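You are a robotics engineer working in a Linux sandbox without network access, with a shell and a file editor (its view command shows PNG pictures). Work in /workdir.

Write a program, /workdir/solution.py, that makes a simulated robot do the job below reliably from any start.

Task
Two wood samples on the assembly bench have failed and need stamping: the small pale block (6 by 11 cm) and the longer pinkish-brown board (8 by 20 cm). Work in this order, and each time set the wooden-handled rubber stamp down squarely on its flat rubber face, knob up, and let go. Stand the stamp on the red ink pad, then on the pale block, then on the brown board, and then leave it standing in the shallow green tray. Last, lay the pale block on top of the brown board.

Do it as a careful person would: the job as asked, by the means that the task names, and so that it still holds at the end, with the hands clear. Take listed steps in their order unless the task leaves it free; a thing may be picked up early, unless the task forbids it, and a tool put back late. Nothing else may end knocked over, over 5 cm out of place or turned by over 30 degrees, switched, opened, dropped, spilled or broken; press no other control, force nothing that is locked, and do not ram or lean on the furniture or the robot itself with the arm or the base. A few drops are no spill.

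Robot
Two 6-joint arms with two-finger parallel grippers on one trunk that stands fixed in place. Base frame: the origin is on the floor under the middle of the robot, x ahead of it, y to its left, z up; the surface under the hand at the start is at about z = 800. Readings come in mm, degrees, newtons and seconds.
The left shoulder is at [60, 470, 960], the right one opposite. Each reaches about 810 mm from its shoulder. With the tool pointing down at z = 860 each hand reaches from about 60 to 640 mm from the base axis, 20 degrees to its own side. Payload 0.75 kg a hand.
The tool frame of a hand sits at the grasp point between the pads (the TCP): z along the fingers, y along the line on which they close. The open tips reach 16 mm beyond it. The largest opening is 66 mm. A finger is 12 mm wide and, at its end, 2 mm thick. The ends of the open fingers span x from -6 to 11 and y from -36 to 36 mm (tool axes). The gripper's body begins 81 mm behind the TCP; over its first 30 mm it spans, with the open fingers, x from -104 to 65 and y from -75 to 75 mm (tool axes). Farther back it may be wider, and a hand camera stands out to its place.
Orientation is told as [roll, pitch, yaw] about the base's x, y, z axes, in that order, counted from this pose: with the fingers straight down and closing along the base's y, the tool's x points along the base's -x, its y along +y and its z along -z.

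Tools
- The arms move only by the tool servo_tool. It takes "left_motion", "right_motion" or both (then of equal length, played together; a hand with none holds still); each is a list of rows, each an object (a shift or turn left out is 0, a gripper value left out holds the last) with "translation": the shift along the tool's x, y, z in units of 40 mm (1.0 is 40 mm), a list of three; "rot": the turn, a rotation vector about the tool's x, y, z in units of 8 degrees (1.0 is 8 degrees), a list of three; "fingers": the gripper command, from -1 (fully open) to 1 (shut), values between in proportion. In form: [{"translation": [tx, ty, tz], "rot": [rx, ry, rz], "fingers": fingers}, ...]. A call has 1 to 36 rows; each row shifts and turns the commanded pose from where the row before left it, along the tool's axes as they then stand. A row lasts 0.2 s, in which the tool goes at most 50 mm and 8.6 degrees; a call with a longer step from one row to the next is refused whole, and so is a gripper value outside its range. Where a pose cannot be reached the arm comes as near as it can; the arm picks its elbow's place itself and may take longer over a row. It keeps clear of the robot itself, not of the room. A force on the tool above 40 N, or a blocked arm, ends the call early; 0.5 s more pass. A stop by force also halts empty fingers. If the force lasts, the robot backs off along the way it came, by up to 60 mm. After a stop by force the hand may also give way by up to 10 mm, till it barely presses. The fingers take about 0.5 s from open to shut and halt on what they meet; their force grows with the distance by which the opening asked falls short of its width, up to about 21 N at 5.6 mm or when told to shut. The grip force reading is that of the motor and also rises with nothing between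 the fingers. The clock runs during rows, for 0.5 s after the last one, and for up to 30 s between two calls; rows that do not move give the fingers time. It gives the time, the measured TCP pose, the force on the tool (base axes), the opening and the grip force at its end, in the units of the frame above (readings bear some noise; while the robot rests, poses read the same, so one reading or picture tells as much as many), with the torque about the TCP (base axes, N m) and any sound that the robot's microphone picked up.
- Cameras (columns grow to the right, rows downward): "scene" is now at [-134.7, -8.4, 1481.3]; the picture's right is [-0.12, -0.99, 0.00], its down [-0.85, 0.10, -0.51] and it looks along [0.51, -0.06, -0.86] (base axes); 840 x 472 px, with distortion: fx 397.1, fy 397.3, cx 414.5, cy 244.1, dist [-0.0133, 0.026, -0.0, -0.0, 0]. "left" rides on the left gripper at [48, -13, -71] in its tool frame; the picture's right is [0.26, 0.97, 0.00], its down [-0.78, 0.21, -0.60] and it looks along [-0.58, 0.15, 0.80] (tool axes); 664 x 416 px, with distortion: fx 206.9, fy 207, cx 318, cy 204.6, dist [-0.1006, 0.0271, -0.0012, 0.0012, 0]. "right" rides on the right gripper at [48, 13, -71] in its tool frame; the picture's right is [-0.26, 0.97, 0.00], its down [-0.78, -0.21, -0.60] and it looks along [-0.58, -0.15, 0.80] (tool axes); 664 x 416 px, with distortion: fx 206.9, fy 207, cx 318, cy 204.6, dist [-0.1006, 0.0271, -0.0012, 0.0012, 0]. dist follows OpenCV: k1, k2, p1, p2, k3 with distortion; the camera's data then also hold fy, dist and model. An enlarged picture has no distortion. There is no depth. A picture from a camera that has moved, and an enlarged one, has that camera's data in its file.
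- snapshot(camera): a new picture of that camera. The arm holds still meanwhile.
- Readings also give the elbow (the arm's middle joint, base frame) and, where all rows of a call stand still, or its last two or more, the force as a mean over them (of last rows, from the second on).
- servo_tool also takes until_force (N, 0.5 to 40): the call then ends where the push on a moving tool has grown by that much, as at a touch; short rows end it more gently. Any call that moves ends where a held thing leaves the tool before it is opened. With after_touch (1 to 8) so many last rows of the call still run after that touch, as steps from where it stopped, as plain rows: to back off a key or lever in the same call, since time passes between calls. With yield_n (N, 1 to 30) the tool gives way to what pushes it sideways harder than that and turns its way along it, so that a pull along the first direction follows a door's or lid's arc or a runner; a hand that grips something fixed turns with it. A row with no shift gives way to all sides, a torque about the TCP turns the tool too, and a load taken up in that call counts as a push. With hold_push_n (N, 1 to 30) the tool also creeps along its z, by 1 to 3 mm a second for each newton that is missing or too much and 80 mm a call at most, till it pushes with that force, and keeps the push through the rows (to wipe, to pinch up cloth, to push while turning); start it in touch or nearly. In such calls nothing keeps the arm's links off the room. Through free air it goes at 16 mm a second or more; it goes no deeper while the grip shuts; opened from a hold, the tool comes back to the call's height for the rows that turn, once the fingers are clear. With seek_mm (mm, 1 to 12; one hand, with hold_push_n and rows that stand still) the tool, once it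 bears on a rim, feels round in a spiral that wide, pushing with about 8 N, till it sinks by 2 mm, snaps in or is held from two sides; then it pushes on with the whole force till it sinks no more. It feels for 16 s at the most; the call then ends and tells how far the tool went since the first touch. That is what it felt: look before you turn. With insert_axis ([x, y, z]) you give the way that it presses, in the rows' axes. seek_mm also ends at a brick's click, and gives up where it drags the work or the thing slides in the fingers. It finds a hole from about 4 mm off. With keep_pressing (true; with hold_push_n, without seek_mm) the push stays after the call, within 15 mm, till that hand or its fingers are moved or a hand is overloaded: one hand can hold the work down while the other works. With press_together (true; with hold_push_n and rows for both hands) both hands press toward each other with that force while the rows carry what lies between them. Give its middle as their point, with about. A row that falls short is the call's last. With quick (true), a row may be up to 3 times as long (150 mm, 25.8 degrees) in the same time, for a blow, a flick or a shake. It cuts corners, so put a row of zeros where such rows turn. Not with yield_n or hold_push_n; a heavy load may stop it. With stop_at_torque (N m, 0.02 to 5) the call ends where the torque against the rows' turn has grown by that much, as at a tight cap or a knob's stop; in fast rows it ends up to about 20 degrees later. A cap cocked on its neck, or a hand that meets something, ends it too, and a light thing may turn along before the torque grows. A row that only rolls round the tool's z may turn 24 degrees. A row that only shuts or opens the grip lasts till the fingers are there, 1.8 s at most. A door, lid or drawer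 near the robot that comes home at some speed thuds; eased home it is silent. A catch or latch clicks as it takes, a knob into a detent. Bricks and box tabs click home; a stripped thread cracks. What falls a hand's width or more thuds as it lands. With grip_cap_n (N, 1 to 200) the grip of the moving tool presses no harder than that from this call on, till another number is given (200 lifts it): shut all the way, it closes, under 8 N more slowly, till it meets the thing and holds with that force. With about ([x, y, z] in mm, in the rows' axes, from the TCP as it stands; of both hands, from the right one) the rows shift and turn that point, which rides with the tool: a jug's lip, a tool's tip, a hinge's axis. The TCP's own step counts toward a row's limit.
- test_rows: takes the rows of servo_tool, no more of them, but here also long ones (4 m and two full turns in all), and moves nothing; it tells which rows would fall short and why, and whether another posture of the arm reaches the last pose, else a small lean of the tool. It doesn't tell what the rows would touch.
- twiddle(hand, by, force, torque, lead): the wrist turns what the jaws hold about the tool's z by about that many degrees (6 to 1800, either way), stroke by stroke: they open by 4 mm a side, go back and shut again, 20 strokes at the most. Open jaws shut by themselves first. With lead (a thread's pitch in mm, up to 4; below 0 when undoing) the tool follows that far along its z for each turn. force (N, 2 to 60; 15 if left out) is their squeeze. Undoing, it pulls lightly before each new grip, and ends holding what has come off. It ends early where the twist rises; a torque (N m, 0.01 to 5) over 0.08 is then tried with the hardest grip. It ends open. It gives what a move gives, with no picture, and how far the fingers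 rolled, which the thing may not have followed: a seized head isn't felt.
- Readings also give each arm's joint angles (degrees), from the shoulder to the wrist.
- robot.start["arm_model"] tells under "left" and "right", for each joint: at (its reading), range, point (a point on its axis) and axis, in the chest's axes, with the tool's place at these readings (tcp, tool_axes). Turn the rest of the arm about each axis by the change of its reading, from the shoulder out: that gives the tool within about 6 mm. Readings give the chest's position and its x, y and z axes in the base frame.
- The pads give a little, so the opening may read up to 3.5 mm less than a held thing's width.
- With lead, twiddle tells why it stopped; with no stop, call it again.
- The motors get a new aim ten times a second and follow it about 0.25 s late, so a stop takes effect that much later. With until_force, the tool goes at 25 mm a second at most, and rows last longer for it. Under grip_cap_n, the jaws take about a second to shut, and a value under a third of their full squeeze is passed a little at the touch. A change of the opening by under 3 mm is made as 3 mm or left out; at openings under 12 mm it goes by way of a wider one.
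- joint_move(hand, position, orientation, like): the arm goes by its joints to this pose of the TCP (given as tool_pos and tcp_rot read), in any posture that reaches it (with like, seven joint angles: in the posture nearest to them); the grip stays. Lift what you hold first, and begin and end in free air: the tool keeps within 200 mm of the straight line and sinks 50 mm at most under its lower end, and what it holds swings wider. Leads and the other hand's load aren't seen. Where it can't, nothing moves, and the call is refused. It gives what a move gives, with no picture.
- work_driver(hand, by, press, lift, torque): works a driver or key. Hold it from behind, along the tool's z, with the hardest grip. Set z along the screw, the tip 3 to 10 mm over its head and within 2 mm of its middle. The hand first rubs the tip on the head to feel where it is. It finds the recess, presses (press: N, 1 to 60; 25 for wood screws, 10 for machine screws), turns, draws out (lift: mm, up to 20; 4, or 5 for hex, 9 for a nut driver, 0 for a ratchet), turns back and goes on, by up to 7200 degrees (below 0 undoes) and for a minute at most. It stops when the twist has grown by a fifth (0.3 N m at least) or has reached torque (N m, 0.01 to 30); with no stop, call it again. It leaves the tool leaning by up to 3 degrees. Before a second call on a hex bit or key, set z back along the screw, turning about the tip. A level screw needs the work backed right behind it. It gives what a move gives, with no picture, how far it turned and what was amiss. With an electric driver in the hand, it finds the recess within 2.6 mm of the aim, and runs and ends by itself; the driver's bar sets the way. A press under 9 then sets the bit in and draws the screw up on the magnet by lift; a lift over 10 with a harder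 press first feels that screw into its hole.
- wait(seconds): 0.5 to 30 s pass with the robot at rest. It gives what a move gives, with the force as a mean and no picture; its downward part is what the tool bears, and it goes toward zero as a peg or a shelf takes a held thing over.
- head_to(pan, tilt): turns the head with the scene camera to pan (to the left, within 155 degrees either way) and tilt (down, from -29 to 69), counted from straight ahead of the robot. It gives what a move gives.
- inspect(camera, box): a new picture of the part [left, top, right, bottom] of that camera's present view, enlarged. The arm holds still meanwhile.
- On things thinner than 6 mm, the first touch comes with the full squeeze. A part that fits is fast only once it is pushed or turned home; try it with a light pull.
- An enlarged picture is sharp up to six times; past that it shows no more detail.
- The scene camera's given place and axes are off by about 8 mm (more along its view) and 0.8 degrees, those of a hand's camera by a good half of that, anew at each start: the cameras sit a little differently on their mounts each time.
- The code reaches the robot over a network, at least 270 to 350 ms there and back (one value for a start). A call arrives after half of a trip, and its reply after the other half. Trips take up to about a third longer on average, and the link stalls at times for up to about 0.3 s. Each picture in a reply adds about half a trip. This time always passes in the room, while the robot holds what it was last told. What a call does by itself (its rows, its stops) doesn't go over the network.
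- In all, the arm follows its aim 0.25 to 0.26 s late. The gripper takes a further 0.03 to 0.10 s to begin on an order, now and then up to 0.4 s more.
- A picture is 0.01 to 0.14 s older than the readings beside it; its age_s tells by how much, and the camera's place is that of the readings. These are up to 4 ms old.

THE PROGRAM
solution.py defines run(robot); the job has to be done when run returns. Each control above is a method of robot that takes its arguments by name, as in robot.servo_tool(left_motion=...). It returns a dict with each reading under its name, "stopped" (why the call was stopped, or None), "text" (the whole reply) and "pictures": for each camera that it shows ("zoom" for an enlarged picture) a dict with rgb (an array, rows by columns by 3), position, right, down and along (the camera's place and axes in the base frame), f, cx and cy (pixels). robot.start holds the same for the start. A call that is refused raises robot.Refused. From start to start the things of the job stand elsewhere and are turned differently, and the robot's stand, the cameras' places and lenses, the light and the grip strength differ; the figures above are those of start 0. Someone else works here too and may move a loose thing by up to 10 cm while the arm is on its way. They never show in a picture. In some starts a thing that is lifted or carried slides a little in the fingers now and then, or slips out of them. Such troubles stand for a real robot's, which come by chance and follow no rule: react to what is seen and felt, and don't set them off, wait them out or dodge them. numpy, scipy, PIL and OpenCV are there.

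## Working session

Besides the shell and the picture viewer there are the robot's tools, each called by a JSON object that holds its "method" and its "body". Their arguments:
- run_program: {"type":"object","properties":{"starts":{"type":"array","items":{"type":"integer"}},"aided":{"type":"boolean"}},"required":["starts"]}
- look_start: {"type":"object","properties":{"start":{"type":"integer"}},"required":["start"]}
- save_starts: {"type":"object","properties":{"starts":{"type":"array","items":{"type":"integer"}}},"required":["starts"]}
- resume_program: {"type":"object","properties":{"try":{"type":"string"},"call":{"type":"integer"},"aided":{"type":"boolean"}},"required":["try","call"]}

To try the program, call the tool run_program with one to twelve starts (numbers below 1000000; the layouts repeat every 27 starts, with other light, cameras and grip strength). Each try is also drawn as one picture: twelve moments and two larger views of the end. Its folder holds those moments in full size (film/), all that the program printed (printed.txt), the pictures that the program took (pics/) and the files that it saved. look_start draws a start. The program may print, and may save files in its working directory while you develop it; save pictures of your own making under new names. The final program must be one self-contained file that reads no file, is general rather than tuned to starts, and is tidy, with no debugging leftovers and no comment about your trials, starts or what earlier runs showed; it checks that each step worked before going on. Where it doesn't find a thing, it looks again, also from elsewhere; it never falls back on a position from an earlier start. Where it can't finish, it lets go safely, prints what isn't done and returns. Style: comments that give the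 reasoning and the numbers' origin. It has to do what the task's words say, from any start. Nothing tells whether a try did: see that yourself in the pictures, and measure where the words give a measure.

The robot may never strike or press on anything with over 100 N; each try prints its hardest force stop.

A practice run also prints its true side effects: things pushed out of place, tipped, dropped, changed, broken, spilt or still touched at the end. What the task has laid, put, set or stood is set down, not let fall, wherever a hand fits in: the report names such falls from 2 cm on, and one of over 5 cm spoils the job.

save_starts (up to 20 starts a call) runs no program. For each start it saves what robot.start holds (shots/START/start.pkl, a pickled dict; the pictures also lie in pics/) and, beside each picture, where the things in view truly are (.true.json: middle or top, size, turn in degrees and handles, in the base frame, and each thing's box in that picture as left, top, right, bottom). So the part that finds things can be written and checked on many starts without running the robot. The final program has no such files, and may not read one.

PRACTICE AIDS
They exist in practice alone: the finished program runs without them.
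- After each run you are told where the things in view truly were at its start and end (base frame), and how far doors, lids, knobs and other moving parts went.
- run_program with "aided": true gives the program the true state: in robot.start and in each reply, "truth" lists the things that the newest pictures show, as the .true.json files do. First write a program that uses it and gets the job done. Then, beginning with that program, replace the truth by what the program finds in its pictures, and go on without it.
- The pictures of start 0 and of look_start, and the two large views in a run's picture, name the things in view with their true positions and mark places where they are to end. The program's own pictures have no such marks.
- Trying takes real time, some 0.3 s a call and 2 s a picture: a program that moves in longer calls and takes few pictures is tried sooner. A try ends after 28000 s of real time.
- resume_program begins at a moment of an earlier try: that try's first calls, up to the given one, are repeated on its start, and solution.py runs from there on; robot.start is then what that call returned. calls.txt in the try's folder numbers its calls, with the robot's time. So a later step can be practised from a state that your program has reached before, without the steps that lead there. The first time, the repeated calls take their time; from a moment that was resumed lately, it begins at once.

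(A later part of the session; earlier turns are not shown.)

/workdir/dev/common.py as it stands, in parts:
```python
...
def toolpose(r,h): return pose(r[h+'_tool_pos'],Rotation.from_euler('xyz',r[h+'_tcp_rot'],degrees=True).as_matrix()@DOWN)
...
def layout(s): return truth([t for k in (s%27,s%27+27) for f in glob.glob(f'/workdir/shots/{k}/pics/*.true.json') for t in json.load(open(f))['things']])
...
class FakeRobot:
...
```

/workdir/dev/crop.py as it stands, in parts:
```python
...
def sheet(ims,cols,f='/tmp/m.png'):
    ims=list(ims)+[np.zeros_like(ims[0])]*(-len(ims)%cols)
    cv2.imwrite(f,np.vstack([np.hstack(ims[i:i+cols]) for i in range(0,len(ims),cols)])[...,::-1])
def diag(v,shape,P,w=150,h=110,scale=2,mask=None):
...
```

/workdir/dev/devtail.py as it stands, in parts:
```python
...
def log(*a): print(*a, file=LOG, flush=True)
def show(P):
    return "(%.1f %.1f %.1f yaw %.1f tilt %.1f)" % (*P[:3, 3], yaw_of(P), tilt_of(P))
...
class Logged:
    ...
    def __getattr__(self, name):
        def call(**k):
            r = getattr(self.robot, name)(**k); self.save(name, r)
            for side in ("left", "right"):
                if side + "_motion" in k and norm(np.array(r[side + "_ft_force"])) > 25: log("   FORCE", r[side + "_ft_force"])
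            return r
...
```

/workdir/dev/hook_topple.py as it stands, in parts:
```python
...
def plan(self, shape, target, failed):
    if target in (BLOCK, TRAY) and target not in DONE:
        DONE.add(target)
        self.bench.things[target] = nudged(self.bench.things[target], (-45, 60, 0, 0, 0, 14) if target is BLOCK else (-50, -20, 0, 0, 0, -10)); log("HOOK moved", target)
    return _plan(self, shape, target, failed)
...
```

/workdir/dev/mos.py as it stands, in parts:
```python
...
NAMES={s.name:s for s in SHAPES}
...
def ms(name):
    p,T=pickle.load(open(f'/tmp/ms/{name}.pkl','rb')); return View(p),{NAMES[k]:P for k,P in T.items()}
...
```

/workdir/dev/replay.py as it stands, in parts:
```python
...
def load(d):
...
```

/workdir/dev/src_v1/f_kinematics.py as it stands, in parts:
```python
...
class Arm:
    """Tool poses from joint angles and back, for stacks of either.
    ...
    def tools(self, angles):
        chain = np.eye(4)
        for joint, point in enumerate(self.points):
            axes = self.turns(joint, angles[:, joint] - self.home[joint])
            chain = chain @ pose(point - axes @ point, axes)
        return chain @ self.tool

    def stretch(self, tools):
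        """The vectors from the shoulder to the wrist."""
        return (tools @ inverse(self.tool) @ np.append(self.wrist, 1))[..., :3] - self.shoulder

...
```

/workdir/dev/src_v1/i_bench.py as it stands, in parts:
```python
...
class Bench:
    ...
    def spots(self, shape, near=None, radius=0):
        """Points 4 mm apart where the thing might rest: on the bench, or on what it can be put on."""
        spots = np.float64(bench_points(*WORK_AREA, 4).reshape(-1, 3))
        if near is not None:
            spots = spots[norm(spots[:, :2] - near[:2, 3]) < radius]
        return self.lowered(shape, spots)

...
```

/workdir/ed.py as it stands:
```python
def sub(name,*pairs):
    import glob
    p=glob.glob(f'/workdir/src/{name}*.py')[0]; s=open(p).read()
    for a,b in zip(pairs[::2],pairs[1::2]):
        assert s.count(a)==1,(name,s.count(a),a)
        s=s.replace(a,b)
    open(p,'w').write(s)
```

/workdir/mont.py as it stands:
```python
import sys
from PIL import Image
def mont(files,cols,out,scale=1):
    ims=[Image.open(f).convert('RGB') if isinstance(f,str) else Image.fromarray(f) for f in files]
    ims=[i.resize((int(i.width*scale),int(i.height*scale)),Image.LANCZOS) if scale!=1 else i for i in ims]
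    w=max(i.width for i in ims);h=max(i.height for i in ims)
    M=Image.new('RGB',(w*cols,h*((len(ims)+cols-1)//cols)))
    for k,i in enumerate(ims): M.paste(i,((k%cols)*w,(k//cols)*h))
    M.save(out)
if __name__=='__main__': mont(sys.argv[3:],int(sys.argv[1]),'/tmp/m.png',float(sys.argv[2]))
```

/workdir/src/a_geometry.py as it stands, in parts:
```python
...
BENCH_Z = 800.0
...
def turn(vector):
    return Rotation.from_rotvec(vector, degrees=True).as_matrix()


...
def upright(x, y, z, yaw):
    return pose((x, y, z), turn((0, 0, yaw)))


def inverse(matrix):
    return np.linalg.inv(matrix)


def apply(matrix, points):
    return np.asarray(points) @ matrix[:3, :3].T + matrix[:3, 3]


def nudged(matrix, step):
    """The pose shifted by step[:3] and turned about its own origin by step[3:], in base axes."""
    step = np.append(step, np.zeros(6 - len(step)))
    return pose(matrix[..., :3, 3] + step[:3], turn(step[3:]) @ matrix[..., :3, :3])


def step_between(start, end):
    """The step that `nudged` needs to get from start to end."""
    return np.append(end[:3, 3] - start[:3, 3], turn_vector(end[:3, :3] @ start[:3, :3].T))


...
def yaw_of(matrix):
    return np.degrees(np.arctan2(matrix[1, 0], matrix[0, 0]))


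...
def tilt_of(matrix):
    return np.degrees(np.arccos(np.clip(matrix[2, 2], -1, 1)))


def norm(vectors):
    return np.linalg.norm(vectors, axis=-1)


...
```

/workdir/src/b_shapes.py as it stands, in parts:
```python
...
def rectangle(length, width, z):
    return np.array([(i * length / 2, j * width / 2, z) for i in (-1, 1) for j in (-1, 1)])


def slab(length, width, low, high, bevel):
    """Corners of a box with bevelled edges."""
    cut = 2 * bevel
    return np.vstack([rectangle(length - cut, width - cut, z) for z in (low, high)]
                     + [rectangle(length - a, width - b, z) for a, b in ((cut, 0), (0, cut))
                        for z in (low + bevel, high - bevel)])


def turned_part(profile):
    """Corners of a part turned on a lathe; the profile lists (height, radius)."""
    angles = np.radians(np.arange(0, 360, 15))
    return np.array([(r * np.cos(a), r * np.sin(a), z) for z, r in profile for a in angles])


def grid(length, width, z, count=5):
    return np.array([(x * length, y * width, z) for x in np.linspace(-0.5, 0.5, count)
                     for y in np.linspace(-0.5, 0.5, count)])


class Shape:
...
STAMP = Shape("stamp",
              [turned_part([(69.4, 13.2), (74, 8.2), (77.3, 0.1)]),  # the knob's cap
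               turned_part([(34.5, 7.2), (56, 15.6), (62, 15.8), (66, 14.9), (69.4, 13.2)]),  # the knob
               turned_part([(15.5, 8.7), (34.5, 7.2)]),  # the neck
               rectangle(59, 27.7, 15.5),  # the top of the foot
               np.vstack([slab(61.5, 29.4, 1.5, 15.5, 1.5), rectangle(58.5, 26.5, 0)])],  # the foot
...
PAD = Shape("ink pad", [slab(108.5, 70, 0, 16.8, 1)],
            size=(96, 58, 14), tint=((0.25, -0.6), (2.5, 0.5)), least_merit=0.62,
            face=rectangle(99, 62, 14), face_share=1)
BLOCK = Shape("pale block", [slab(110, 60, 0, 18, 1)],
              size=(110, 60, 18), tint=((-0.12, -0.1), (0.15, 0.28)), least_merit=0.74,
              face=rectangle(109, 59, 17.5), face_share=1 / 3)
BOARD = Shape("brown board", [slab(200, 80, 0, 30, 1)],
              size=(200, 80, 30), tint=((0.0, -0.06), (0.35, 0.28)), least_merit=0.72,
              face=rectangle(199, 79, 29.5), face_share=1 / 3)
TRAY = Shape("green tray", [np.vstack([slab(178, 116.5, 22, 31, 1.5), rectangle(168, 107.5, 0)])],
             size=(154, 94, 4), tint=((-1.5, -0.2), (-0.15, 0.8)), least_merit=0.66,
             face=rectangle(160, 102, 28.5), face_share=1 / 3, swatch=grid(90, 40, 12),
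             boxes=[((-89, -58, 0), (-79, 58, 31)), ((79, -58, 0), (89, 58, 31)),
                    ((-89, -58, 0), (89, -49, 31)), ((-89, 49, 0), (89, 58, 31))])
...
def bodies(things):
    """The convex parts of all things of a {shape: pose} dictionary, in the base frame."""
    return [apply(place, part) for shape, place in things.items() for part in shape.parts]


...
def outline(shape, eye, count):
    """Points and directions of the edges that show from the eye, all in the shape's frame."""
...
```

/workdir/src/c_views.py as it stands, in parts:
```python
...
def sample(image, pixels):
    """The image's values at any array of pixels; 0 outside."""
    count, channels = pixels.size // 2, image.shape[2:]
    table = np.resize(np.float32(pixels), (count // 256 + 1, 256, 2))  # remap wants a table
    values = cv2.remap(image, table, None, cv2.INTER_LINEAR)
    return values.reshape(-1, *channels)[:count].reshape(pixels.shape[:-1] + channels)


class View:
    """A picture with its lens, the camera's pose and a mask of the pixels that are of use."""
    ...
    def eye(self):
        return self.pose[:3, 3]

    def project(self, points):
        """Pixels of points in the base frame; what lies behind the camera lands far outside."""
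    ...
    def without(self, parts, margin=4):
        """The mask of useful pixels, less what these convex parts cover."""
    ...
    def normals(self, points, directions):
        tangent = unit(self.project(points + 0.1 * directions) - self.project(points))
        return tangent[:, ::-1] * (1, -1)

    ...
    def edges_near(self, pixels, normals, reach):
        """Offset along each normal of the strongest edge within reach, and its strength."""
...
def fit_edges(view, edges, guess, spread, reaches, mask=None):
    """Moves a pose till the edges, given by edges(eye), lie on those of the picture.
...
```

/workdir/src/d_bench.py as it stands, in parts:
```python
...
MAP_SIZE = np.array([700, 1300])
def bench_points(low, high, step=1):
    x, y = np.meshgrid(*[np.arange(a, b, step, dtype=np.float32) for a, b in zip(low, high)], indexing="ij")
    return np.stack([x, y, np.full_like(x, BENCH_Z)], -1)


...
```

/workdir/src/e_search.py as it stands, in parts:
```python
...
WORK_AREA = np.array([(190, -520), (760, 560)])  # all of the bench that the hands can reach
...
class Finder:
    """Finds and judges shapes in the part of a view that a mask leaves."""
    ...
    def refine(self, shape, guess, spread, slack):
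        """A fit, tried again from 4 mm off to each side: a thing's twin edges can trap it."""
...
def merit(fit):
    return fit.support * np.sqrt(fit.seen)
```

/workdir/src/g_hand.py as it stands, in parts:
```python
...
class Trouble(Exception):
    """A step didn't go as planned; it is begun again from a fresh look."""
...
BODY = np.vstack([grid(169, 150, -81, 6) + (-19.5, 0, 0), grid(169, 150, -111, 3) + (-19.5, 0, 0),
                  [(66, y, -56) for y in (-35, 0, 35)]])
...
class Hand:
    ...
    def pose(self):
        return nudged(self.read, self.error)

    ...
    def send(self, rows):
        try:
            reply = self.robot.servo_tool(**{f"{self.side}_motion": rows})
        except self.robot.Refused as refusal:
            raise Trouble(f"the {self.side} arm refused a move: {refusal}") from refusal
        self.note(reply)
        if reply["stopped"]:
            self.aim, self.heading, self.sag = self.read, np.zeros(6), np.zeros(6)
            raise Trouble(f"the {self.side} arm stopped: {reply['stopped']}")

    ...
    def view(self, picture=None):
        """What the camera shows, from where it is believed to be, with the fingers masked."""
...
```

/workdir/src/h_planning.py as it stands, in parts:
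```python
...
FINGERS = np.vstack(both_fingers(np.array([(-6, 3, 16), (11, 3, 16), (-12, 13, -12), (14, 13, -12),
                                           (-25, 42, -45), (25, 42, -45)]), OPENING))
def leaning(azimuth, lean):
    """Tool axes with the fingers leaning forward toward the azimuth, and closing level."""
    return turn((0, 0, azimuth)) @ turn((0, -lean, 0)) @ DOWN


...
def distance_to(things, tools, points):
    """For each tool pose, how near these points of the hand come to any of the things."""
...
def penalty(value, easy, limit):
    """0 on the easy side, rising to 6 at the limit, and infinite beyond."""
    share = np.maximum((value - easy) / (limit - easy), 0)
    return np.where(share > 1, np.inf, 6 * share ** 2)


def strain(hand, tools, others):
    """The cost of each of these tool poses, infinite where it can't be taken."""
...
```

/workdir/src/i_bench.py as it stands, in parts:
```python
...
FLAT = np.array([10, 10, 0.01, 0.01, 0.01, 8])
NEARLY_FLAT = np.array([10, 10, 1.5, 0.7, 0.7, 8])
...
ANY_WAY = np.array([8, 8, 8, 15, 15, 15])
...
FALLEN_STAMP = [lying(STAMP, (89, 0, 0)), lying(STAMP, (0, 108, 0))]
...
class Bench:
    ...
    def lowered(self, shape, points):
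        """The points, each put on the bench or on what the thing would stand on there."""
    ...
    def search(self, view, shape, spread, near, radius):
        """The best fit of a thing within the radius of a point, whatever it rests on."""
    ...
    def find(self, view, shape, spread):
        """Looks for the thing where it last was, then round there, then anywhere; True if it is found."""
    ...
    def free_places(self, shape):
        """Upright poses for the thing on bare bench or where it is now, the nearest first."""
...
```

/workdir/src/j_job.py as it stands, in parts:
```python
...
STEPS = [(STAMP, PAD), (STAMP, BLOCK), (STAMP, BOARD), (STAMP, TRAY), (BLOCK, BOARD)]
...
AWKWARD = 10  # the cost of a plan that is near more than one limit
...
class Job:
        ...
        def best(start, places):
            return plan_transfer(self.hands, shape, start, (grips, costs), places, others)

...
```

```bash
cd /workdir && cat >> dev/mos.py <<'EOF'
def hviews(s):
    for d in pickle.load(open(f'/tmp/hv/{s}.pkl','rb')):
        P=d['pose']; v=View(dict(rgb=d['rgb'],position=P[:3,3],right=P[:3,0],down=P[:3,1],along=P[:3,2],f=d['focal'][0],fy=d['focal'][1],cx=d['centre'][0],cy=d['centre'][1],dist=d['dist'])); v.clear=d['clear']
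        yield d['kind'],NAMES[d['shape']],v,{NAMES[k]:P for k,P in d['things'].items()}
def cut(v,P,h=130):
    c=np.int32(v.project(P[:3,3]+P[:3,2]*40))-h
    return View(dict(rgb=v.rgb[c[1]:c[1]+2*h,c[0]:c[0]+2*h],position=v.eye,right=v.pose[:3,0],down=v.pose[:3,1],along=v.pose[:3,2],f=1500.,cx=v.centre[0]-c[0],cy=v.centre[1]-c[1]))
EOF
cat > /tmp/t.py <<'EOF'
exec(open('/workdir/dev/mos.py').read())
D=[]
for s in (106,107,127,128):
  for n in range(5):
    v,T=ms(f'{s}_{n}')
    if s==106 and n>=3: T[STAMP]=upright(357,-1,830,0)
    D.append([cut(v,T[STAMP]),T[STAMP],FLAT,1,0])
for s in (109,110,111):
    v,T=ms(f'{s}_f'); spots=np.float64(bench_points(*WORK_AREA,4).reshape(-1,3)); near=spots[norm(spots-T[STAMP][:3,3])<130]
    f=Finder(v,v.clear).search(STAMP,near,FALLEN_STAMP[0],FLAT); print(s,show(f.pose),f.support,f.pose[:3,3]+39*f.pose[:3,2]); D.append([cut(v,f.pose),f.pose,NEARLY_FLAT,3,1])
for s in (109,110,111):
    for i,(k,sh,v,T) in enumerate(hviews(s)):
        if sh is STAMP and (i%2==0 or tilt_of(T[STAMP])>20) and not (s==111 and i>5): D.append([v,T[STAMP],np.array([5,5,5,3,3,5]),1,2])
print(len(D))
def make(p):
    zr,rr,top,tl,tw,tz,L,W,zb,r1,r2,r3,rn,zn,rw,z1,ins,bev=p
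    return Shape('s',[turned_part([(zr,rr),(top,0.1)]),turned_part([(zn,rw),(z1,r1),(60,r2),(65,r3),(zr,rr)]),turned_part([(tz,rn),(zn,rw)]),rectangle(tl,tw,tz),
        np.vstack([slab(L,W,zb,tz,bev),rectangle(L-ins,W-ins,0)])],(62,30,78),STAMP.tint,.6)
def score(p,keep=False):
    S=make(p); out=[]
    for d in D:
        f=fit_edges(d[0],lambda e:outline(S,e,240),d[1],d[2],(4,3,3)); P=f.pose; v=d[0]
        if keep: d[1]=P
        pts,dirs=outline(S,apply(inverse(P),v.eye),300); pts=apply(P,pts); px=v.project(pts); n=v.normals(pts,dirs@P[:3,:3].T); ok=sample(v.clear,px)>0
        off,st=v.edges_near(px,n,3); out.append((np.mean((np.exp(-off**2/2/1.2**2)*(st>1.5))[ok]),f.support,d[3],d[4]))
    out=np.array(out); return np.average(out[:,0],weights=out[:,2]),[(out[out[:,3]==k,1].mean().round(2).item(),out[out[:,3]==k,1].min().round(2).item()) for k in range(3)]
p=np.array([70,13.2,78,59,27.7,15.5,61.5,29.4,2.5,14.5,15.8,15.2,8.7,34.5,7.2,53,3,1.5]); score(p,True); best=score(p); print(best)
for st in (.7,.7,.5,.35):
  for i in range(len(p)):
    for sg in (1,-1):
        q=p.copy(); q[i]+=sg*st*(2 if i in (13,15) else 1); r=score(q)
        if r[0]>best[0]+.0007: p,best=q,r; break
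  print(p,best,flush=True)
S=make(p); score(p,True); sheet([diag(d[0],S,d[1],130,110,1.5) for d in D[18:38]],5)
EOF
time python3 /tmp/t.py
```

```text
109 (447.3 116.4 818.7 yaw -177.2 tilt 89.0) 0.9060402684563759 [445.34 155.35 819.4 ]
110 (488.4 60.1 810.7 yaw -155.5 tilt 89.0) 0.7877094972067039 [472.22  95.6  811.4 ]
111 (421.1 240.3 814.7 yaw 5.1 tilt 89.0) 0.7821229050279329 [424.6  201.49 815.4 ]
44
(np.float64(0.828357224898746), [(0.89, 0.74), (0.83, 0.78), (0.89, 0.82)])
[69.3 13.2 77.3 59.7 27.7 15.5 61.5 29.4  2.5 14.5 15.8 15.2  8.7 34.5  7.2 53.   2.3  1.5] (np.float64(0.8383950787153208), [(0.88, 0.78), (0.83, 0.75), (0.88, 0.79)])
[69.3 13.2 77.3 59.7 27.7 15.5 61.5 29.4  2.5 14.5 15.8 15.2  8.7 34.5  7.2 53.   2.3  1.5] (np.float64(0.8383950787153208), [(0.88, 0.78), (0.83, 0.75), (0.88, 0.79)])
[69.3 13.2 77.3 59.7 27.7 15.5 61.5 28.9  2.5 14.5 15.8 15.2  8.7 34.5  7.2 53.   2.3  1.5] (np.float64(0.8397119571654583), [(0.88, 0.79), (0.84, 0.75), (0.88, 0.77)])
[69.3  13.2  77.3  59.35 27.7  15.5  61.5  28.9   2.5  14.5  15.8  15.2   8.7  34.5   7.2  53.    1.95  1.5 ] (np.float64(0.8415703839679063), [(0.89, 0.82), (0.84, 0.77), (0.88, 0.77)])
real	1m41.560s
user	1m41.333s
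sys	0m0.275s
```

View /tmp/m.png

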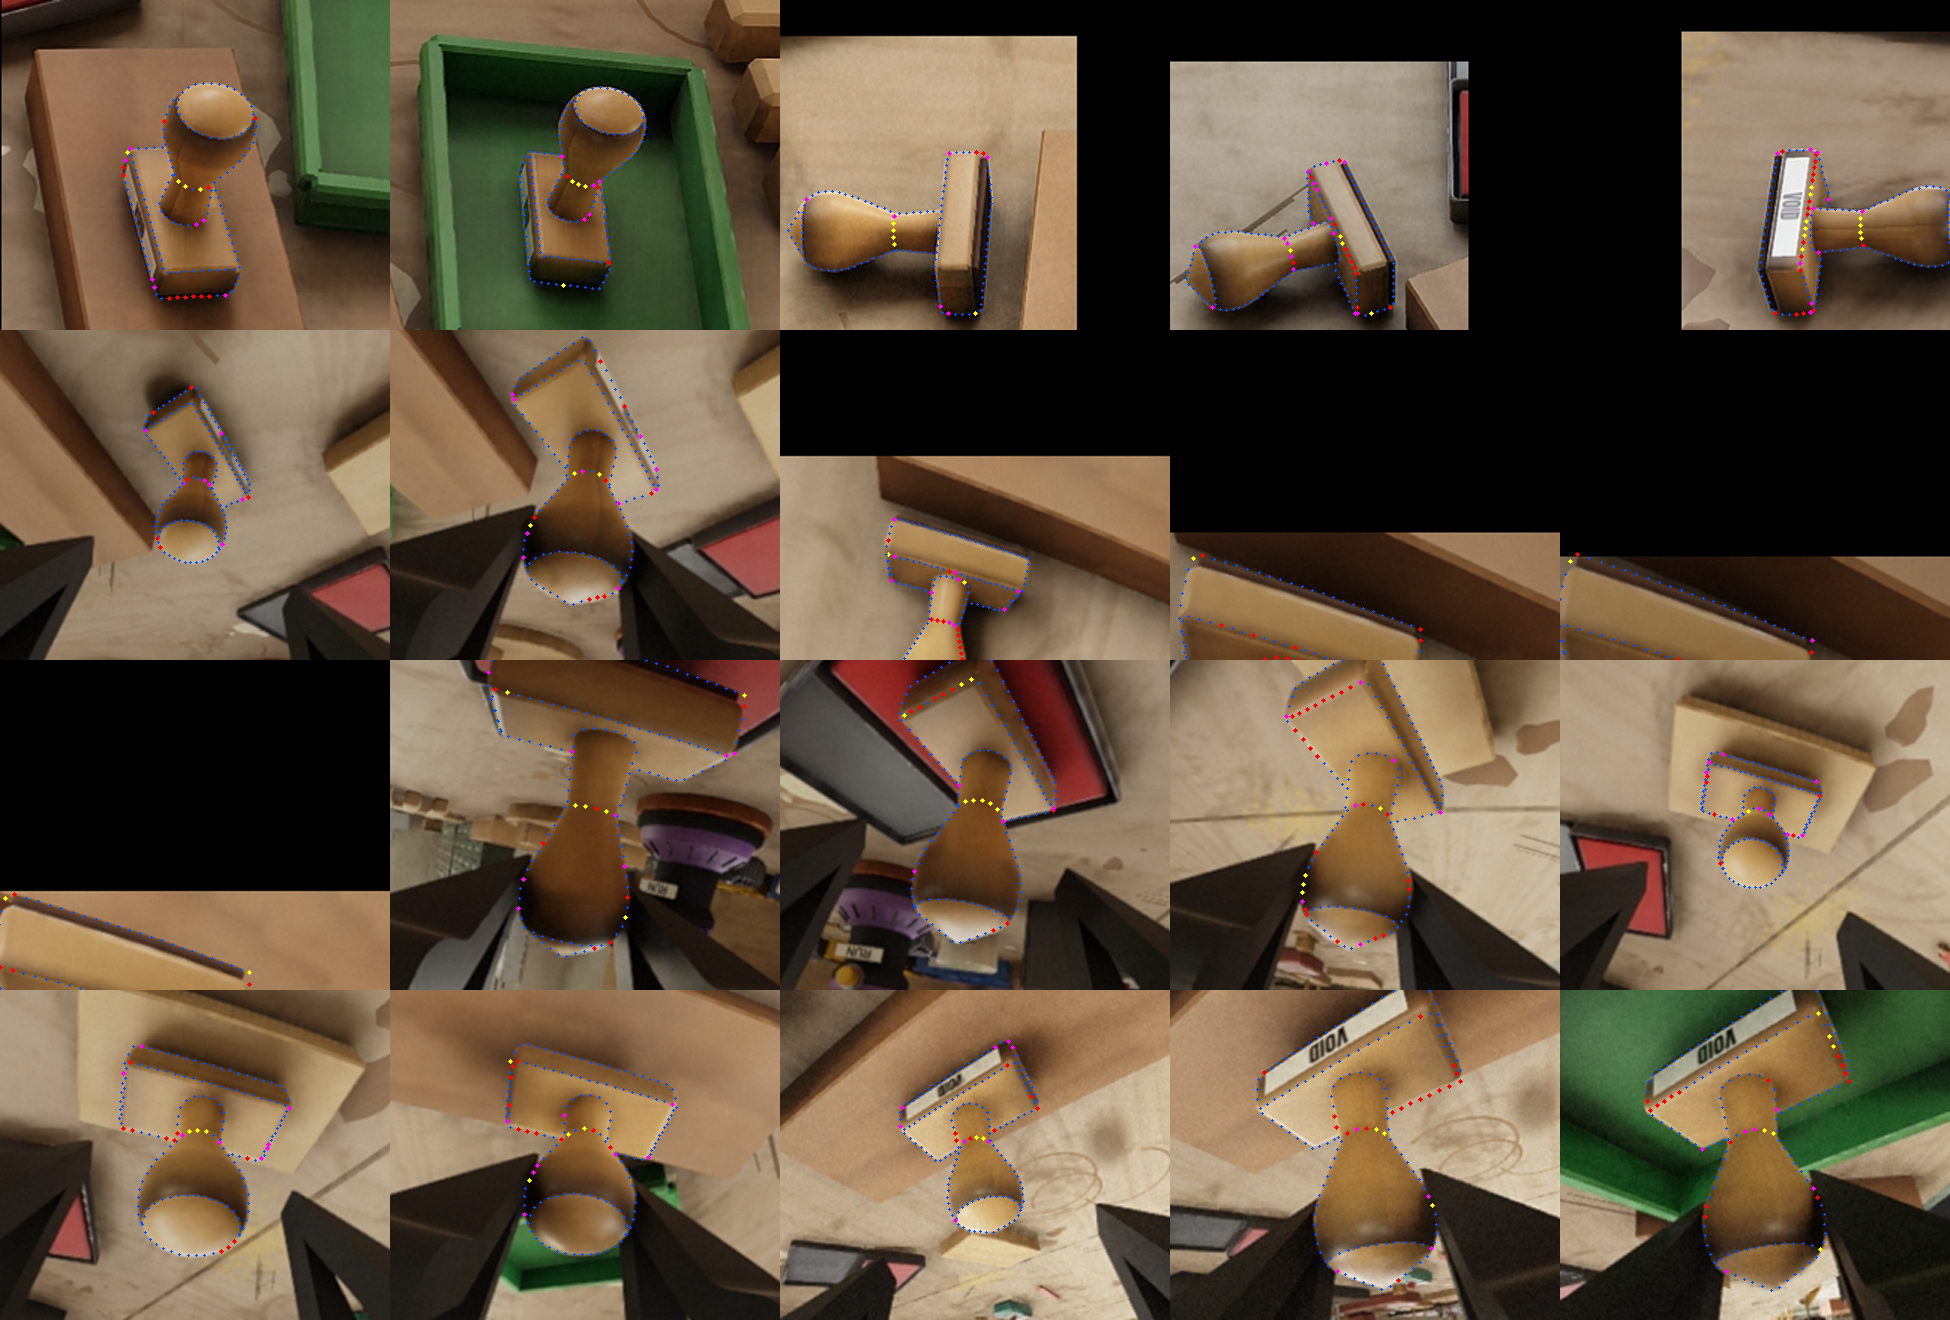

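```bash
cd /workdir && python3 - <<'EOF'
from ed import sub
sub('b_','''              [turned_part([(69.4, 13.2), (74, 8.2), (77.3, 0.1)]),  # the knob's cap
               turned_part([(34.5, 7.2), (56, 15.6), (62, 15.8), (66, 14.9), (69.4, 13.2)]),  # the knob
               turned_part([(15.5, 8.7), (34.5, 7.2)]),  # the neck
               rectangle(59, 27.7, 15.5),  # the top of the foot
               np.vstack([slab(61.5, 29.4, 1.5, 15.5, 1.5), rectangle(58.5, 26.5, 0)])],  # the foot
''','''              [turned_part([(69.3, 13.2), (77.5, 0.1)]),  # the knob's cap
               turned_part([(WAIST, 7.2), (53, 14.5), (60, 15.8), (65, 15.2), (69.3, 13.2)]),  # the knob
               turned_part([(15.5, 8.7), (WAIST, 7.2)]),  # the neck
               rectangle(59.4, 27.7, 15.5),  # the top of the foot
               np.vstack([slab(61.5, 29.2, 2.5, 15.5, 1.5), rectangle(59.5, 27, 0)])],  # the foot
''','''are measured from pictures.
''','''are measured from pictures.
WAIST = 34.5  # the height at which the stamp's neck runs into its knob without an edge
''','''        found.append((points[free], directions[free]))
''','''        free &= ~np.isclose(points[:, 2], WAIST)
        found.append((points[free], directions[free]))
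''')
sub('e_','''        hops = (self.fit(shape, best.pose @ pose(hop), spread, 3)
''','''        hops = (self.fit(shape, nudged(best.pose, turn((0, 0, yaw_of(best.pose))) @ hop), spread, 3)
''','''    return fit.support * np.sqrt(fit.seen)
''','''    return fit.support * np.sqrt(fit.seen)


def likeliest(fits):
    """Of fits that get ever less likely, the first that is sure; a later one must be clearly better."""
    best = None
    for fit in fits:
        if best is None or merit(fit) > merit(best) + 0.1:
            best = fit
        if merit(best) >= SURE:
            break
    return best
''','''DIRECTIONS = 12
''','''DIRECTIONS = 12
SURE = 0.8  # chance fits stay below this merit
''')
sub('i_','''SURE = 0.8  # chance fits stay below this merit


def lying(shape, tipped):
    """The thing's pose when it is tipped over like this, with its middle over the origin."""
    tipped = pose(axes=turn(tipped))
    corners = apply(tipped, shape.corners)
    return nudged(tipped, -np.append(corners.mean(0)[:2], corners[:, 2].min()))


# A fallen stamp lies on its knob and on a long or a short side of its foot.
FALLEN_STAMP = [lying(STAMP, (89, 0, 0)), lying(STAMP, (0, 108, 0))]
''','''
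# A fallen stamp, with its middle over the origin: it lies on its knob and a long side of its foot.
FALLEN = pose((0, 39, 15), turn((89, 0, 0)))
''','''        if tilt_of(guess) < 10:
            guess = upright(*self.lowered(shape, guess[None, :3, 3])[0], yaw_of(guess))
        else:
            spread = ANY_WAY
''','''        spreads = [spread]
        if tilt_of(guess) < 10:
            guess = upright(*self.lowered(shape, guess[None, :3, 3])[0], yaw_of(guess))
        else:
            spreads.append(ANY_WAY)
''','''        return Finder(view, view.without(bodies(higher))).refine(shape, guess, spread, slack)
''','''        finder = Finder(view, view.without(bodies(higher)))
        return likeliest(finder.refine(shape, guess, spread, slack) for spread in spreads)
''','''        best = finder.search(shape, spots, np.eye(4), spread)
        if shape is STAMP and merit(best) < SURE:
            fallen = max((finder.search(shape, spots, rest, ANY_WAY) for rest in FALLEN_STAMP), key=merit)
            # Seen end on, a fallen stamp looks much like a standing one, and it is fitted more freely.
            if merit(fallen) > merit(best) + 0.1:
                best = fallen
        return best
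''','''        # After a slip the stamp may lie flat, and it or the block may lean on something.
        ways = {STAMP: [(FALLEN, spread), (FALLEN, ANY_WAY)], BLOCK: [(np.eye(4), ANY_WAY)]}.get(shape, [])
        return likeliest(finder.search(shape, spots, *way) for way in [(np.eye(4), spread), *ways])
''')
sub('g_','''        behind, free_sag = 0, self.sag
        for''','''        behind, stalls, free_sag = 0, 0, self.sag
        for''','''            # 4 mm behind is a push of 4 to 12 N. Short of the goal, a joint may just be sticking.
            if step < 1 or behind > (4 if height < 3 else 10):
                break
''','''            # 4 mm behind is a push of 4 to 12 N. Short of the goal, a joint may just stick for a step.
            if step < 1 or (behind > 4 if height < 3 else behind > 10 and stalls > 1):
                break
''','''            behind = max(0, behind + self.pose[2, 3] - goal[2, 3] - (height - step))
            log(f"   lower {self.pose[2, 3] - goal[2, 3]:.1f} behind {behind:.1f}")  # DEV
            if self.pose[2, 3] - goal[2, 3] < height - step / 2:
                behind, free_sag = 0, self.sag
''','''            lag = self.pose[2, 3] - goal[2, 3] - (height - step)
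            log(f"   lower {self.pose[2, 3] - goal[2, 3]:.1f} behind {behind + lag:.1f}")  # DEV
            if lag < step / 2:
                behind, stalls, free_sag = 0, 0, self.sag
            else:
                behind, stalls = behind + lag, stalls + 1
''')
sub('j_','''        if fit.support < 0.65 or fit.seen < 0.4:
            raise Trouble(f"the {shape} isn't where it was")
''','''        if fit.support < 0.65 or fit.seen < 0.4:
            self.bench.find(view, shape, NEARLY_FLAT)  # a second viewpoint gives the next survey a lead
            raise Trouble(f"the {shape} isn't where it was")
''')
print('ok')
EOF
cat > /tmp/t.py <<'EOF'
exec(open('/workdir/dev/mos.py').read())
# friction force against stretch
rows=[]
for s in (108,109,110,111):
    R=[json.loads(l) for l in open(f'/workdir/runs/013_start{s}/replies.txt')]
    for side in ('left','right'):
        arm=Arm(R[0][1],side)
        for n,r in R:
            if n=='servo_tool': rows.append((s,norm(arm.stretch(toolpose(r,side))),np.hypot(*r[side+'_ft_force'][:2])))
rows=np.array(rows)
for s in (108,109,110,111):
    print(s,[(lo,round(float(rows[(rows[:,0]==s)&(rows[:,1]>lo)&(rows[:,1]<=lo+20),2].max(initial=0)))) for lo in range(400,600,20)])
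for s in (109,110,111):
    v,T=ms(f'{s}_f'); b=Bench(None); b.things=dict(T); b.things[STAMP]=upright(*T[STAMP][:2,3],800,0); t=time.time(); b.find(v,STAMP,FLAT); print(time.time()-t)
EOF
python3 /tmp/t.py; cat dev/pl.py
```

```text
ok
108 [(400, 0), (420, 0), (440, 16), (460, 0), (480, 2), (500, 23), (520, 0), (540, 0), (560, 28), (580, 24)]
109 [(400, 15), (420, 18), (440, 19), (460, 21), (480, 21), (500, 22), (520, 27), (540, 2), (560, 0), (580, 10)]
110 [(400, 0), (420, 14), (440, 0), (460, 17), (480, 20), (500, 2), (520, 0), (540, 0), (560, 0), (580, 0)]
111 [(400, 17), (420, 14), (440, 0), (460, 0), (480, 17), (500, 23), (520, 24), (540, 6), (560, 29), (580, 0)]
survey stamp (449.7 117.6 815.0 yaw -178.1 tilt 89.0) 0.94 1.00
1.8095717430114746
survey stamp (484.5 59.7 815.0 yaw -155.7 tilt 89.0) 0.82 1.00
1.7423391342163086
survey stamp (420.9 240.1 815.0 yaw 5.2 tilt 89.0) 0.80 1.00
1.6939101219177246
from common import *
def desc(hand,T):
    q=hand.angles(T)[0]; return 'r%.0f q4 %.0f q5 %.0f q6 %.0f'%(norm(hand.arm.stretch(T)),*q[3:])
for s in range(27):
    st=pickle.load(open(f'shots/{s}/start.pkl','rb')); hands=[Hand(FakeRobot(st),h) for h in ('left','right')]
    T=layout(s); out=[]; t0=time.time()
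    if len(T)<5: print(s,'missing',[str(k) for k in SH.values() if k not in T]); continue
    for sh,tg in ((STAMP,PAD),(STAMP,BLOCK),(STAMP,BOARD),(STAMP,TRAY),(BLOCK,BOARD)):
        oth={k:v for k,v in T.items() if k is not sh}; pl=places_on(sh,tg,T[tg])
        p=plan_transfer(hands,sh,T[sh],grips_for(sh),pl,oth)
        if p is None: out.append('NONE'); T[sh]=pl[0][np.argmin(pl[1])]; continue
        rel=inverse(T[tg])@p.place
        out.append('%s c%.1f l%.0f r%.0f/%.0f a%.0f d%.0f'%(p.hand.side[0],p.cost,np.degrees(np.arcsin(-p.grip[2,0])),norm(p.hand.arm.stretch(T[sh]@p.grip)),norm(p.hand.arm.stretch(p.place@p.grip)),(yaw_of(rel)+90)%180-90,rel[0,3])); T[sh]=p.place
    print(s,' | '.join(out),'%.1fs'%(time.time()-t0))
```

```bash
cd /workdir && python3 - <<'EOF'
from ed import sub
sub('h_','''515, 588)''','''510, 580)''')
EOF
cat > dev/pl2.py <<'EOF'
from common import *
mode=sys.argv[1]; rng=np.random.default_rng(int(sys.argv[2]))
class M: pass
def job(s):
    st=pickle.load(open(f'/workdir/shots/{s}/start.pkl','rb')); j=Job(FakeRobot(st)); j.bench.things=layout(s)
    j.bench.map=M(); j.bench.map.bare=np.ones(MAP_SIZE,bool); return j
def free(T,sh,P,gap):
    pts=apply(P,np.vstack([sh.corners,grid(*sh.size[:2],5,9)])); pts[:,2]=805
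    oth={k:v for k,v in T.items() if k is not sh}
    return distance_to(oth,pose(pts),np.zeros((1,3))).min()>gap and P[0,3]>240 and not np.all(np.abs(apply(inverse(T[TRAY]),P[:3,3])[:2])<(89,58))
def solve(j,sh,tg):
    out=[]
    for _ in range(4):
        try: p,goal=j.plan(sh,tg,[])
        except Trouble: return out+['NONE']
        out.append('%s%.0f'%(p.hand.side[0],p.cost)); j.bench.things[sh]=p.place
        if goal: return out
    return out+['LOOP']
for s in range(int(sys.argv[2]),27,2):
    j=job(s); T=j.bench.things; t=time.time(); out=[]
    if mode=='plain':
        out=['>'.join(solve(j,*st)) for st in STEPS]
    if mode=='moved':
        T[STAMP]=T[TRAY]@pose((0,0,4)); B=T[BLOCK]
        while len(out)<6:
            a=rng.uniform(0,6.3); P=nudged(B,(*(rng.uniform(70,100)*np.array([np.cos(a),np.sin(a)])),0,0,0,rng.uniform(-20,20)))
            if free(T,BLOCK,P,12):
                T[BLOCK]=P; r=solve(j,BLOCK,BOARD); out.append('>'.join(r)+(show(P) if r[-1] in('NONE','LOOP') else ''))
    if mode=='fallen':
        S=T[STAMP]
        while len(out)<6:
            P=upright(*(S[:3,3]+(*rng.uniform(-50,50,2),0)),rng.uniform(0,360))@FALLEN
            if free(T,STAMP,P,3):
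                T[STAMP]=P; r=solve(j,STAMP,PAD); out.append('>'.join(r)+('(%.0f %.0f knob %.0f)'%(*P[:2,3],np.degrees(np.arctan2(P[1,2],P[0,2]))) if r[-1] in('NONE','LOOP') else ''))
    print(s,' | '.join(out),'%.0fs'%(time.time()-t),flush=True)
EOF
cd dev; export OMP_NUM_THREADS=1 OPENBLAS_NUM_THREADS=1; for m in plain moved fallen; do echo $m; (timeout 180 python3 pl2.py $m 0 > /tmp/a.txt & timeout 180 python3 pl2.py $m 1 > /tmp/b.txt; wait); sort -n /tmp/a.txt /tmp/b.txt; done
```

```text
plain
0 r3 | r3 | r2 | r0 | r5 1s
1 l3 | l2 | l1 | r1 | l2 1s
2 l5 | r2 | l1 | r0 | l0>r5 1s
3 l3 | l4 | l0 | r1 | l2 1s
4 r2 | r2 | r1 | r0 | r4 1s
5 l4 | l4 | l1 | r0 | l3 1s
6 l0 | l1 | l0 | r1 | l2 1s
7 l0 | l0 | l1 | l5 | l2 1s
8 l5 | l5 | l0 | r1 | l2 1s
9 l2 | l2 | l0 | r7 | l2 1s
10 l4 | l4 | l0 | r3 | l2 1s
11 l1 | l0 | l0 | l6 | l2 1s
12 l6 | l6 | l4 | r0 | l1>r6 2s
13 l3 | l3 | l1 | r5 | l3 1s
14 l2 | l3 | l2 | r1 | l1>r5 1s
15 l3 | l3 | l0 | r0 | l2 1s
16 l0 | l1 | l0 | l2 | l2 1s
17 l6 | l3 | l0 | r1 | l2 1s
18 l1 | l0 | l0 | l3 | l2 1s
19 r4 | r7 | l3 | r0 | l4>r5 1s
20 r1 | r3 | r2 | r0 | r5 1s
21 l2 | l2 | l0 | l2 | l2 1s
22 l2 | l2 | l1 | l3 | l2 1s
23 l11 | l7 | l0 | r2 | l2 1s
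24 r6 | r5 | r1 | r0 | l1>r5 1s
25 l4 | l4 | l0 | r0 | l3 1s
26 l2 | l2 | l1 | r0 | l6 1s
moved
0 r3 | l1>r6 | r2 | r6 | r4 | l1>r6 3s
1 l2 | l2 | l2 | l2 | l2 | l2 0s
2 l0>r6 | l0>r6 | l0>r5 | r2 | r2 | l0>r5 3s
3 l2 | l3 | l2 | l2 | l2 | l2 0s
4 l1>r5 | r2 | l1>r5 | l0>r5 | r7 | r5 3s
5 l2 | l3 | l3 | l3 | l2 | l2 0s
6 l2 | l2 | l2 | l2 | l2 | l2 0s
7 l2 | l2 | l2 | l2 | l2 | l2 0s
8 l2 | l2 | l2 | l2 | l2 | l2 0s
9 l2 | l2 | l2 | l2 | l2 | l2 0s
10 l2 | l2 | l2 | l2 | l2 | l2 0s
11 l2 | l2 | l2 | l2 | l2 | l2 0s
12 r7 | l1>r5 | r5 | l1>r5 | l1>r6 | l1>r6 7s
13 l3 | l2 | l3 | l3 | l2 | l2 0s
14 r10 | l1>r5 | r9 | l2>r5 | r9 | r4 2s
15 l2 | l2 | l2 | l2 | l2 | l2 0s
16 l2 | l2 | l2 | l2 | l2 | l2 0s
17 l2 | l2 | l2 | l2 | l2 | l2 0s
18 l2 | l2 | l2 | l2 | l2 | l2 0s
19 l0>r5 | l4>r5 | l1>r5 | l5>r5 | l4>r5 | l1>r4 4s
20 l1>r6 | r2 | r2 | r4 | l1>r6 | r3 2s
21 l2 | l2 | l2 | l2 | l2 | l2 0s
22 l2 | l2 | l2 | l2 | l2 | l2 0s
23 l2 | l2 | l2 | l2 | l2 | l2 0s
24 l0>r6 | l0>r5 | l0>r5 | r4 | l5>r5 | r8 2s
25 l3 | l3 | l3 | l3 | l3 | l3 0s
26 l5 | l6 | r4 | l6 | l6 | l6 0s
fallen
0 r33 | l10>r8 | r12 | l8>r4 | r12 | r9 7s
1 NONE(431 207 knob -38) | l6 | l8 | NONE(444 175 knob -97) | l5 | l5 3s
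2 NONE(493 133 knob -91) | NONE(561 102 knob 144) | NONE(471 121 knob -41) | NONE(467 94 knob 22) | l17 | NONE(432 96 knob 26) 3s
3 l10 | l11 | l9 | l27 | NONE(491 160 knob -161) | NONE(425 160 knob -142) 2s
4 NONE(368 -68 knob 51) | l21 | l9 | r8 | l9 | r10 3s
5 l6>l4 | l9>l4 | NONE(401 79 knob 11) | r19 | l7>l5 | l8>l3 10s
6 NONE(306 159 knob 41) | l9 | l8 | l9 | l12 | l9 1s
7 l7 | l4 | l4 | l5 | l5 | l5 0s
8 l8 | l7 | NONE(477 217 knob -85) | l9 | l8 | NONE(431 133 knob -6) 1s
9 l8 | l10 | l9 | l8 | l20 | l10 1s
10 NONE(425 169 knob 6) | l11>l6 | NONE(383 192 knob -84) | l13>l4 | NONE(375 201 knob -66) | NONE(427 162 knob -102) 5s
11 l7 | l5 | l5 | l5 | l5 | l5 0s
12 NONE(347 -36 knob -3) | r10>l8 | l8 | NONE(373 -17 knob 14) | l9 | l7 2s
13 NONE(387 94 knob 174) | l7 | l10 | l9 | l9 | l8 1s
14 l18 | r9>l2 | l11 | NONE(469 22 knob -139) | l11 | r10>l4 4s
15 l14 | NONE(429 152 knob -84) | l19 | NONE(432 117 knob -15) | NONE(449 52 knob 19) | l18 1s
16 NONE(479 333 knob -30) | l11 | l11 | l12 | l13 | l18 1s
17 l25 | l7 | l5 | l8 | l21 | l15 1s
18 l8 | l7 | l9 | l8 | l9 | l12 0s
19 NONE(399 15 knob 0) | NONE(394 12 knob -38) | NONE(420 27 knob -34) | NONE(472 -8 knob 32) | NONE(399 16 knob -57) | NONE(473 8 knob -160) 3s
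20 NONE(517 -100 knob -166) | NONE(405 -89 knob -19) | NONE(517 -72 knob -94) | r20 | l19>r4 | r17 3s
21 l10 | l10 | l23 | l7 | l7 | l7 0s
22 l9 | l10 | l12 | l10 | l11 | NONE(373 281 knob -90) 1s
23 l14 | l12 | l12 | l14 | l13>l10 | l12 3s
24 NONE(458 31 knob -40) | r13 | r11 | NONE(445 -100 knob 51) | l13>l10 | NONE(428 8 knob -46) 4s
25 l8 | l17 | l9 | NONE(366 84 knob 8) | l11 | l16 1s
26 NONE(492 193 knob -76) | l9 | l15 | l7 | l21 | l9 1s
```

```bash
cd /workdir && python3 - <<'EOF'
from ed import sub
sub('h_','''        # A lean adds reach, and 25 degrees give the camera its best view of the foot.
        for azimuth, lean in itertools.product(range(0, 360, 15), (-60, -50, 5, 15, 25, 35, 43, 50, 56, 62)):
            grips.append((pose((0, 0, 59), leaning(azimuth, lean)) @ pose((-3, 0, -4)), ((lean - 25) / 25) ** 2))
''','''        # A lean adds reach, and 25 degrees give the camera its best view of the foot.
        # The steep ones are for a fallen stamp, and shallower so that the tips miss the bench.
        leans = (5, 15, 25, 35, 43, 50, 56, 62, 80, 100, -50, -60, -80, -100)
        for azimuth, lean in itertools.product(range(0, 360, 15), leans):
            grips.append((pose((0, 0, 59), leaning(azimuth, lean)) @ pose((-3, 0, -4 if abs(lean) < 50 else -7)),
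                          ((abs(lean) - 25) / 25) ** 2 + 5 * (lean < 0)))
''','''    lowest = (tools[able, 2, :3] @ BODY.T).min(1) + tools[able, 2, 3] - BENCH_Z
    cost[able] += penalty(lowest, 45, 18)  # the pad's lid and a pencil lie about as high as 17 mm
    cost[able] += penalty(distance_to(others, tools[able], BODY), 25, 6)
    cost[able] += penalty(distance_to(others, tools[able], FINGERS), 8, 1) / 2
    return cost
''','''    tools = tools[able]
    body, tips = ((tools[:, 2, :3] @ points.T).min(1) + tools[:, 2, 3] - BENCH_Z for points in (BODY, FINGERS))
    cost[able] += (penalty(body, 45, 18)  # the pad's lid and a pencil lie about as high as 17 mm
                   + penalty(tips, 3, 0) + penalty(distance_to(others, tools, BODY), 25, 6)
                   + penalty(distance_to(others, tools, FINGERS), 8, 1) / 2)
    return cost
''','''        takes = where @ grips
        # Fingers that don't close level would meet the bench beside a thing that lies on it.
        costs = grip_costs + strain(hand, takes, others) + penalty(np.abs(takes[:, 2, 1]), 0.05, 0.25)
''','''        costs = grip_costs + strain(hand, where @ grips, others)
''')
sub('i_','''        if tilt_of(guess) < 10:
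''','''        if tilt_of(guess) < 4:
''','''        """Upright poses for the thing on bare bench or where it is now, the nearest first."""
        where = self.things[shape]
''','''        """Poses for the thing on bare bench or where it is now, the nearest first."""
        where = self.things[shape]
        rest = FALLEN if shape is STAMP and tilt_of(where) > 45 else np.eye(4)
''','''        foot = grid(*(shape.size[:2] + 30), 0, 9)
        for spot, yaw in itertools.product(sorted(spots, key=lambda spot: norm(spot - where[:3, 3])), range(0, 180, 30)):
''','''        foot = grid(*np.ptp(apply(rest, shape.corners)[:, :2], axis=0) + 30, 0, 9)
        for spot, yaw in itertools.product(spots[np.argsort(norm(spots - where[:3, 3]))], range(0, 360, 30)):
''','''                yield place
''','''                yield place @ rest
''')
sub('j_','''        # An inked stamp would mark the bench, so it goes there only if nothing else helps.
        if not direct or (direct.cost > AWKWARD and shape is BLOCK):
            limit = direct.cost - 4 if direct else np.inf
            for place in itertools.islice(bench.free_places(shape), 150):
                first = best(where, (np.array([place, place @ upright(0, 0, 0, 180)]), np.zeros(2)))
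''','''        # An inked stamp would mark the bench, so it is stood there only if nothing else helps.
        if not direct or (direct.cost > AWKWARD and (shape is BLOCK or tilt_of(where) > 45)):
            limit = direct.cost - 4 if direct else np.inf
            for place in itertools.islice(bench.free_places(shape), 300):
                first = best(where, (place[None], np.zeros(1)))
''','''        self.bench.things[shape] = fit.pose

    def sight_held''','''        self.bench.things[shape] = fit.pose
        if norm(step_between(guess, fit.pose)[3:5]) > 5:
            raise Trouble(f"the {shape} is tilted otherwise than the grip was chosen for")

    def sight_held''','''itertools.islice(self.bench.free_places(hand.held), 30)''','''itertools.islice(self.bench.free_places(hand.held), 60)''')
print('ok')
EOF
cd dev; export OMP_NUM_THREADS=1 OPENBLAS_NUM_THREADS=1; for m in plain fallen; do echo $m; (timeout 400 python3 pl2.py $m 0 > /tmp/a.txt & timeout 400 python3 pl2.py $m 1 > /tmp/b.txt; wait); sort -n /tmp/a.txt /tmp/b.txt; done
```

```text
ok
plain
0 r3 | r3 | r2 | r0 | r5 1s
1 l3 | l2 | l1 | r1 | l2 1s
2 l5 | r2 | l1 | r0 | l0>r5 1s
3 l3 | l4 | l0 | r1 | l2 1s
4 r2 | r2 | r1 | r0 | r4 1s
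5 l4 | l4 | l1 | r0 | l3 1s
6 l0 | l1 | l0 | r1 | l2 1s
7 l0 | l0 | l1 | l5 | l2 1s
8 l5 | l5 | l0 | r1 | l2 1s
9 l2 | l2 | l0 | r7 | l2 1s
10 l4 | l4 | l0 | r3 | l2 1s
11 l1 | l0 | l0 | l6 | l2 1s
12 l6 | l6 | l4 | r0 | l1>r6 2s
13 l3 | l3 | l1 | r5 | l3 1s
14 l2 | l3 | l2 | r1 | l1>r5 2s
15 l3 | l3 | l0 | r0 | l2 1s
16 l0 | l1 | l0 | l2 | l2 1s
17 l6 | l3 | l0 | r1 | l2 1s
18 l1 | l0 | l0 | l3 | l2 1s
19 r4 | r6 | l3 | r0 | l3>r5 1s
20 r1 | r3 | r2 | r0 | r5 1s
21 l2 | l2 | l0 | l2 | l2 1s
22 l2 | l2 | l1 | l3 | l2 1s
23 l11 | l7 | l0 | r2 | l2 1s
24 r6 | r5 | r1 | r0 | l1>r5 1s
25 l4 | l4 | l0 | r0 | l3 1s
26 l2 | l2 | l1 | r0 | l6 1s
fallen
0 r8>r8 | l12>r9 | r11 | l9>r9 | r11 | r8 18s
1 NONE(431 207 knob -38) | l6 | l8 | l7>l5 | l5 | l5 3s
2 l13>l6>l9 | l10>l9 | l13>l10 | l14>l10 | l7>l9 | l9>l9 33s
3 l9 | l10 | l9 | l7>l8 | l7>l7 | l7>l8 18s
4 r10>l8 | l6>r7 | l10 | r8 | l9 | r9 17s
5 l14>r17 | l9>r16 | l10>r16 | r18 | l15>r17 | l14>r16 66s
6 NONE(306 159 knob 41) | l8 | l8 | l8 | l7>l7 | l9 3s
7 l6 | l4 | l4 | l5 | l5 | l5 0s
8 l8 | l6 | l7>l6 | l9 | l7 | l10>l8 6s
9 l8 | l9 | l9 | l8 | l6>l7 | l9 6s
10 NONE(425 169 knob 6) | NONE(454 161 knob -115) | NONE(383 192 knob -84) | NONE(477 167 knob -116) | NONE(375 201 knob -66) | NONE(427 162 knob -102) 17s
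11 l6 | l5 | l5 | l5 | l5 | l5 0s
12 r11>l7 | r11>l7 | l8 | r15>l7 | l9 | l7 10s
13 l7>l8 | l7 | l9 | l9 | l8 | l8 6s
14 r5>l11 | l10>l11 | l11 | r14>l11 | l11 | r9>l11 47s
15 l13 | l9>l13 | l6>l13 | l11>l13 | NONE(449 52 knob 19) | l13>l13 55s
16 l6>l10 | l11 | l12 | l12 | l12 | l6>l10 31s
17 l9>l6 | l6 | l5 | l8 | l6>l5 | l6>l5 15s
18 l8 | l7 | l8 | l8 | l9 | l5>l7 4s
19 NONE(399 15 knob 0) | NONE(394 12 knob -38) | NONE(420 27 knob -34) | NONE(472 -8 knob 32) | NONE(399 16 knob -57) | r10>r9 9s
20 r9>r9 | r10>r9 | NONE(517 -72 knob -94) | r6>r9 | l16>r9 | r10>r10 27s
21 l9 | l9 | l6>l7 | l7 | l7 | l7 4s
22 l9 | l9 | l11 | l9 | l10 | l7>l9 12s
23 l14 | l11 | l12 | l13 | l10>l11 | l11 47s
24 NONE(458 31 knob -40) | r12 | r10 | r13>r10 | r13>r10 | NONE(428 8 knob -46) 11s
25 l8 | l6>l8 | l8 | l7>l8 | l10 | l5>l8 18s
26 NONE(492 193 knob -76) | l8 | l6>l6 | l7 | l5>l7 | l9 12s
```

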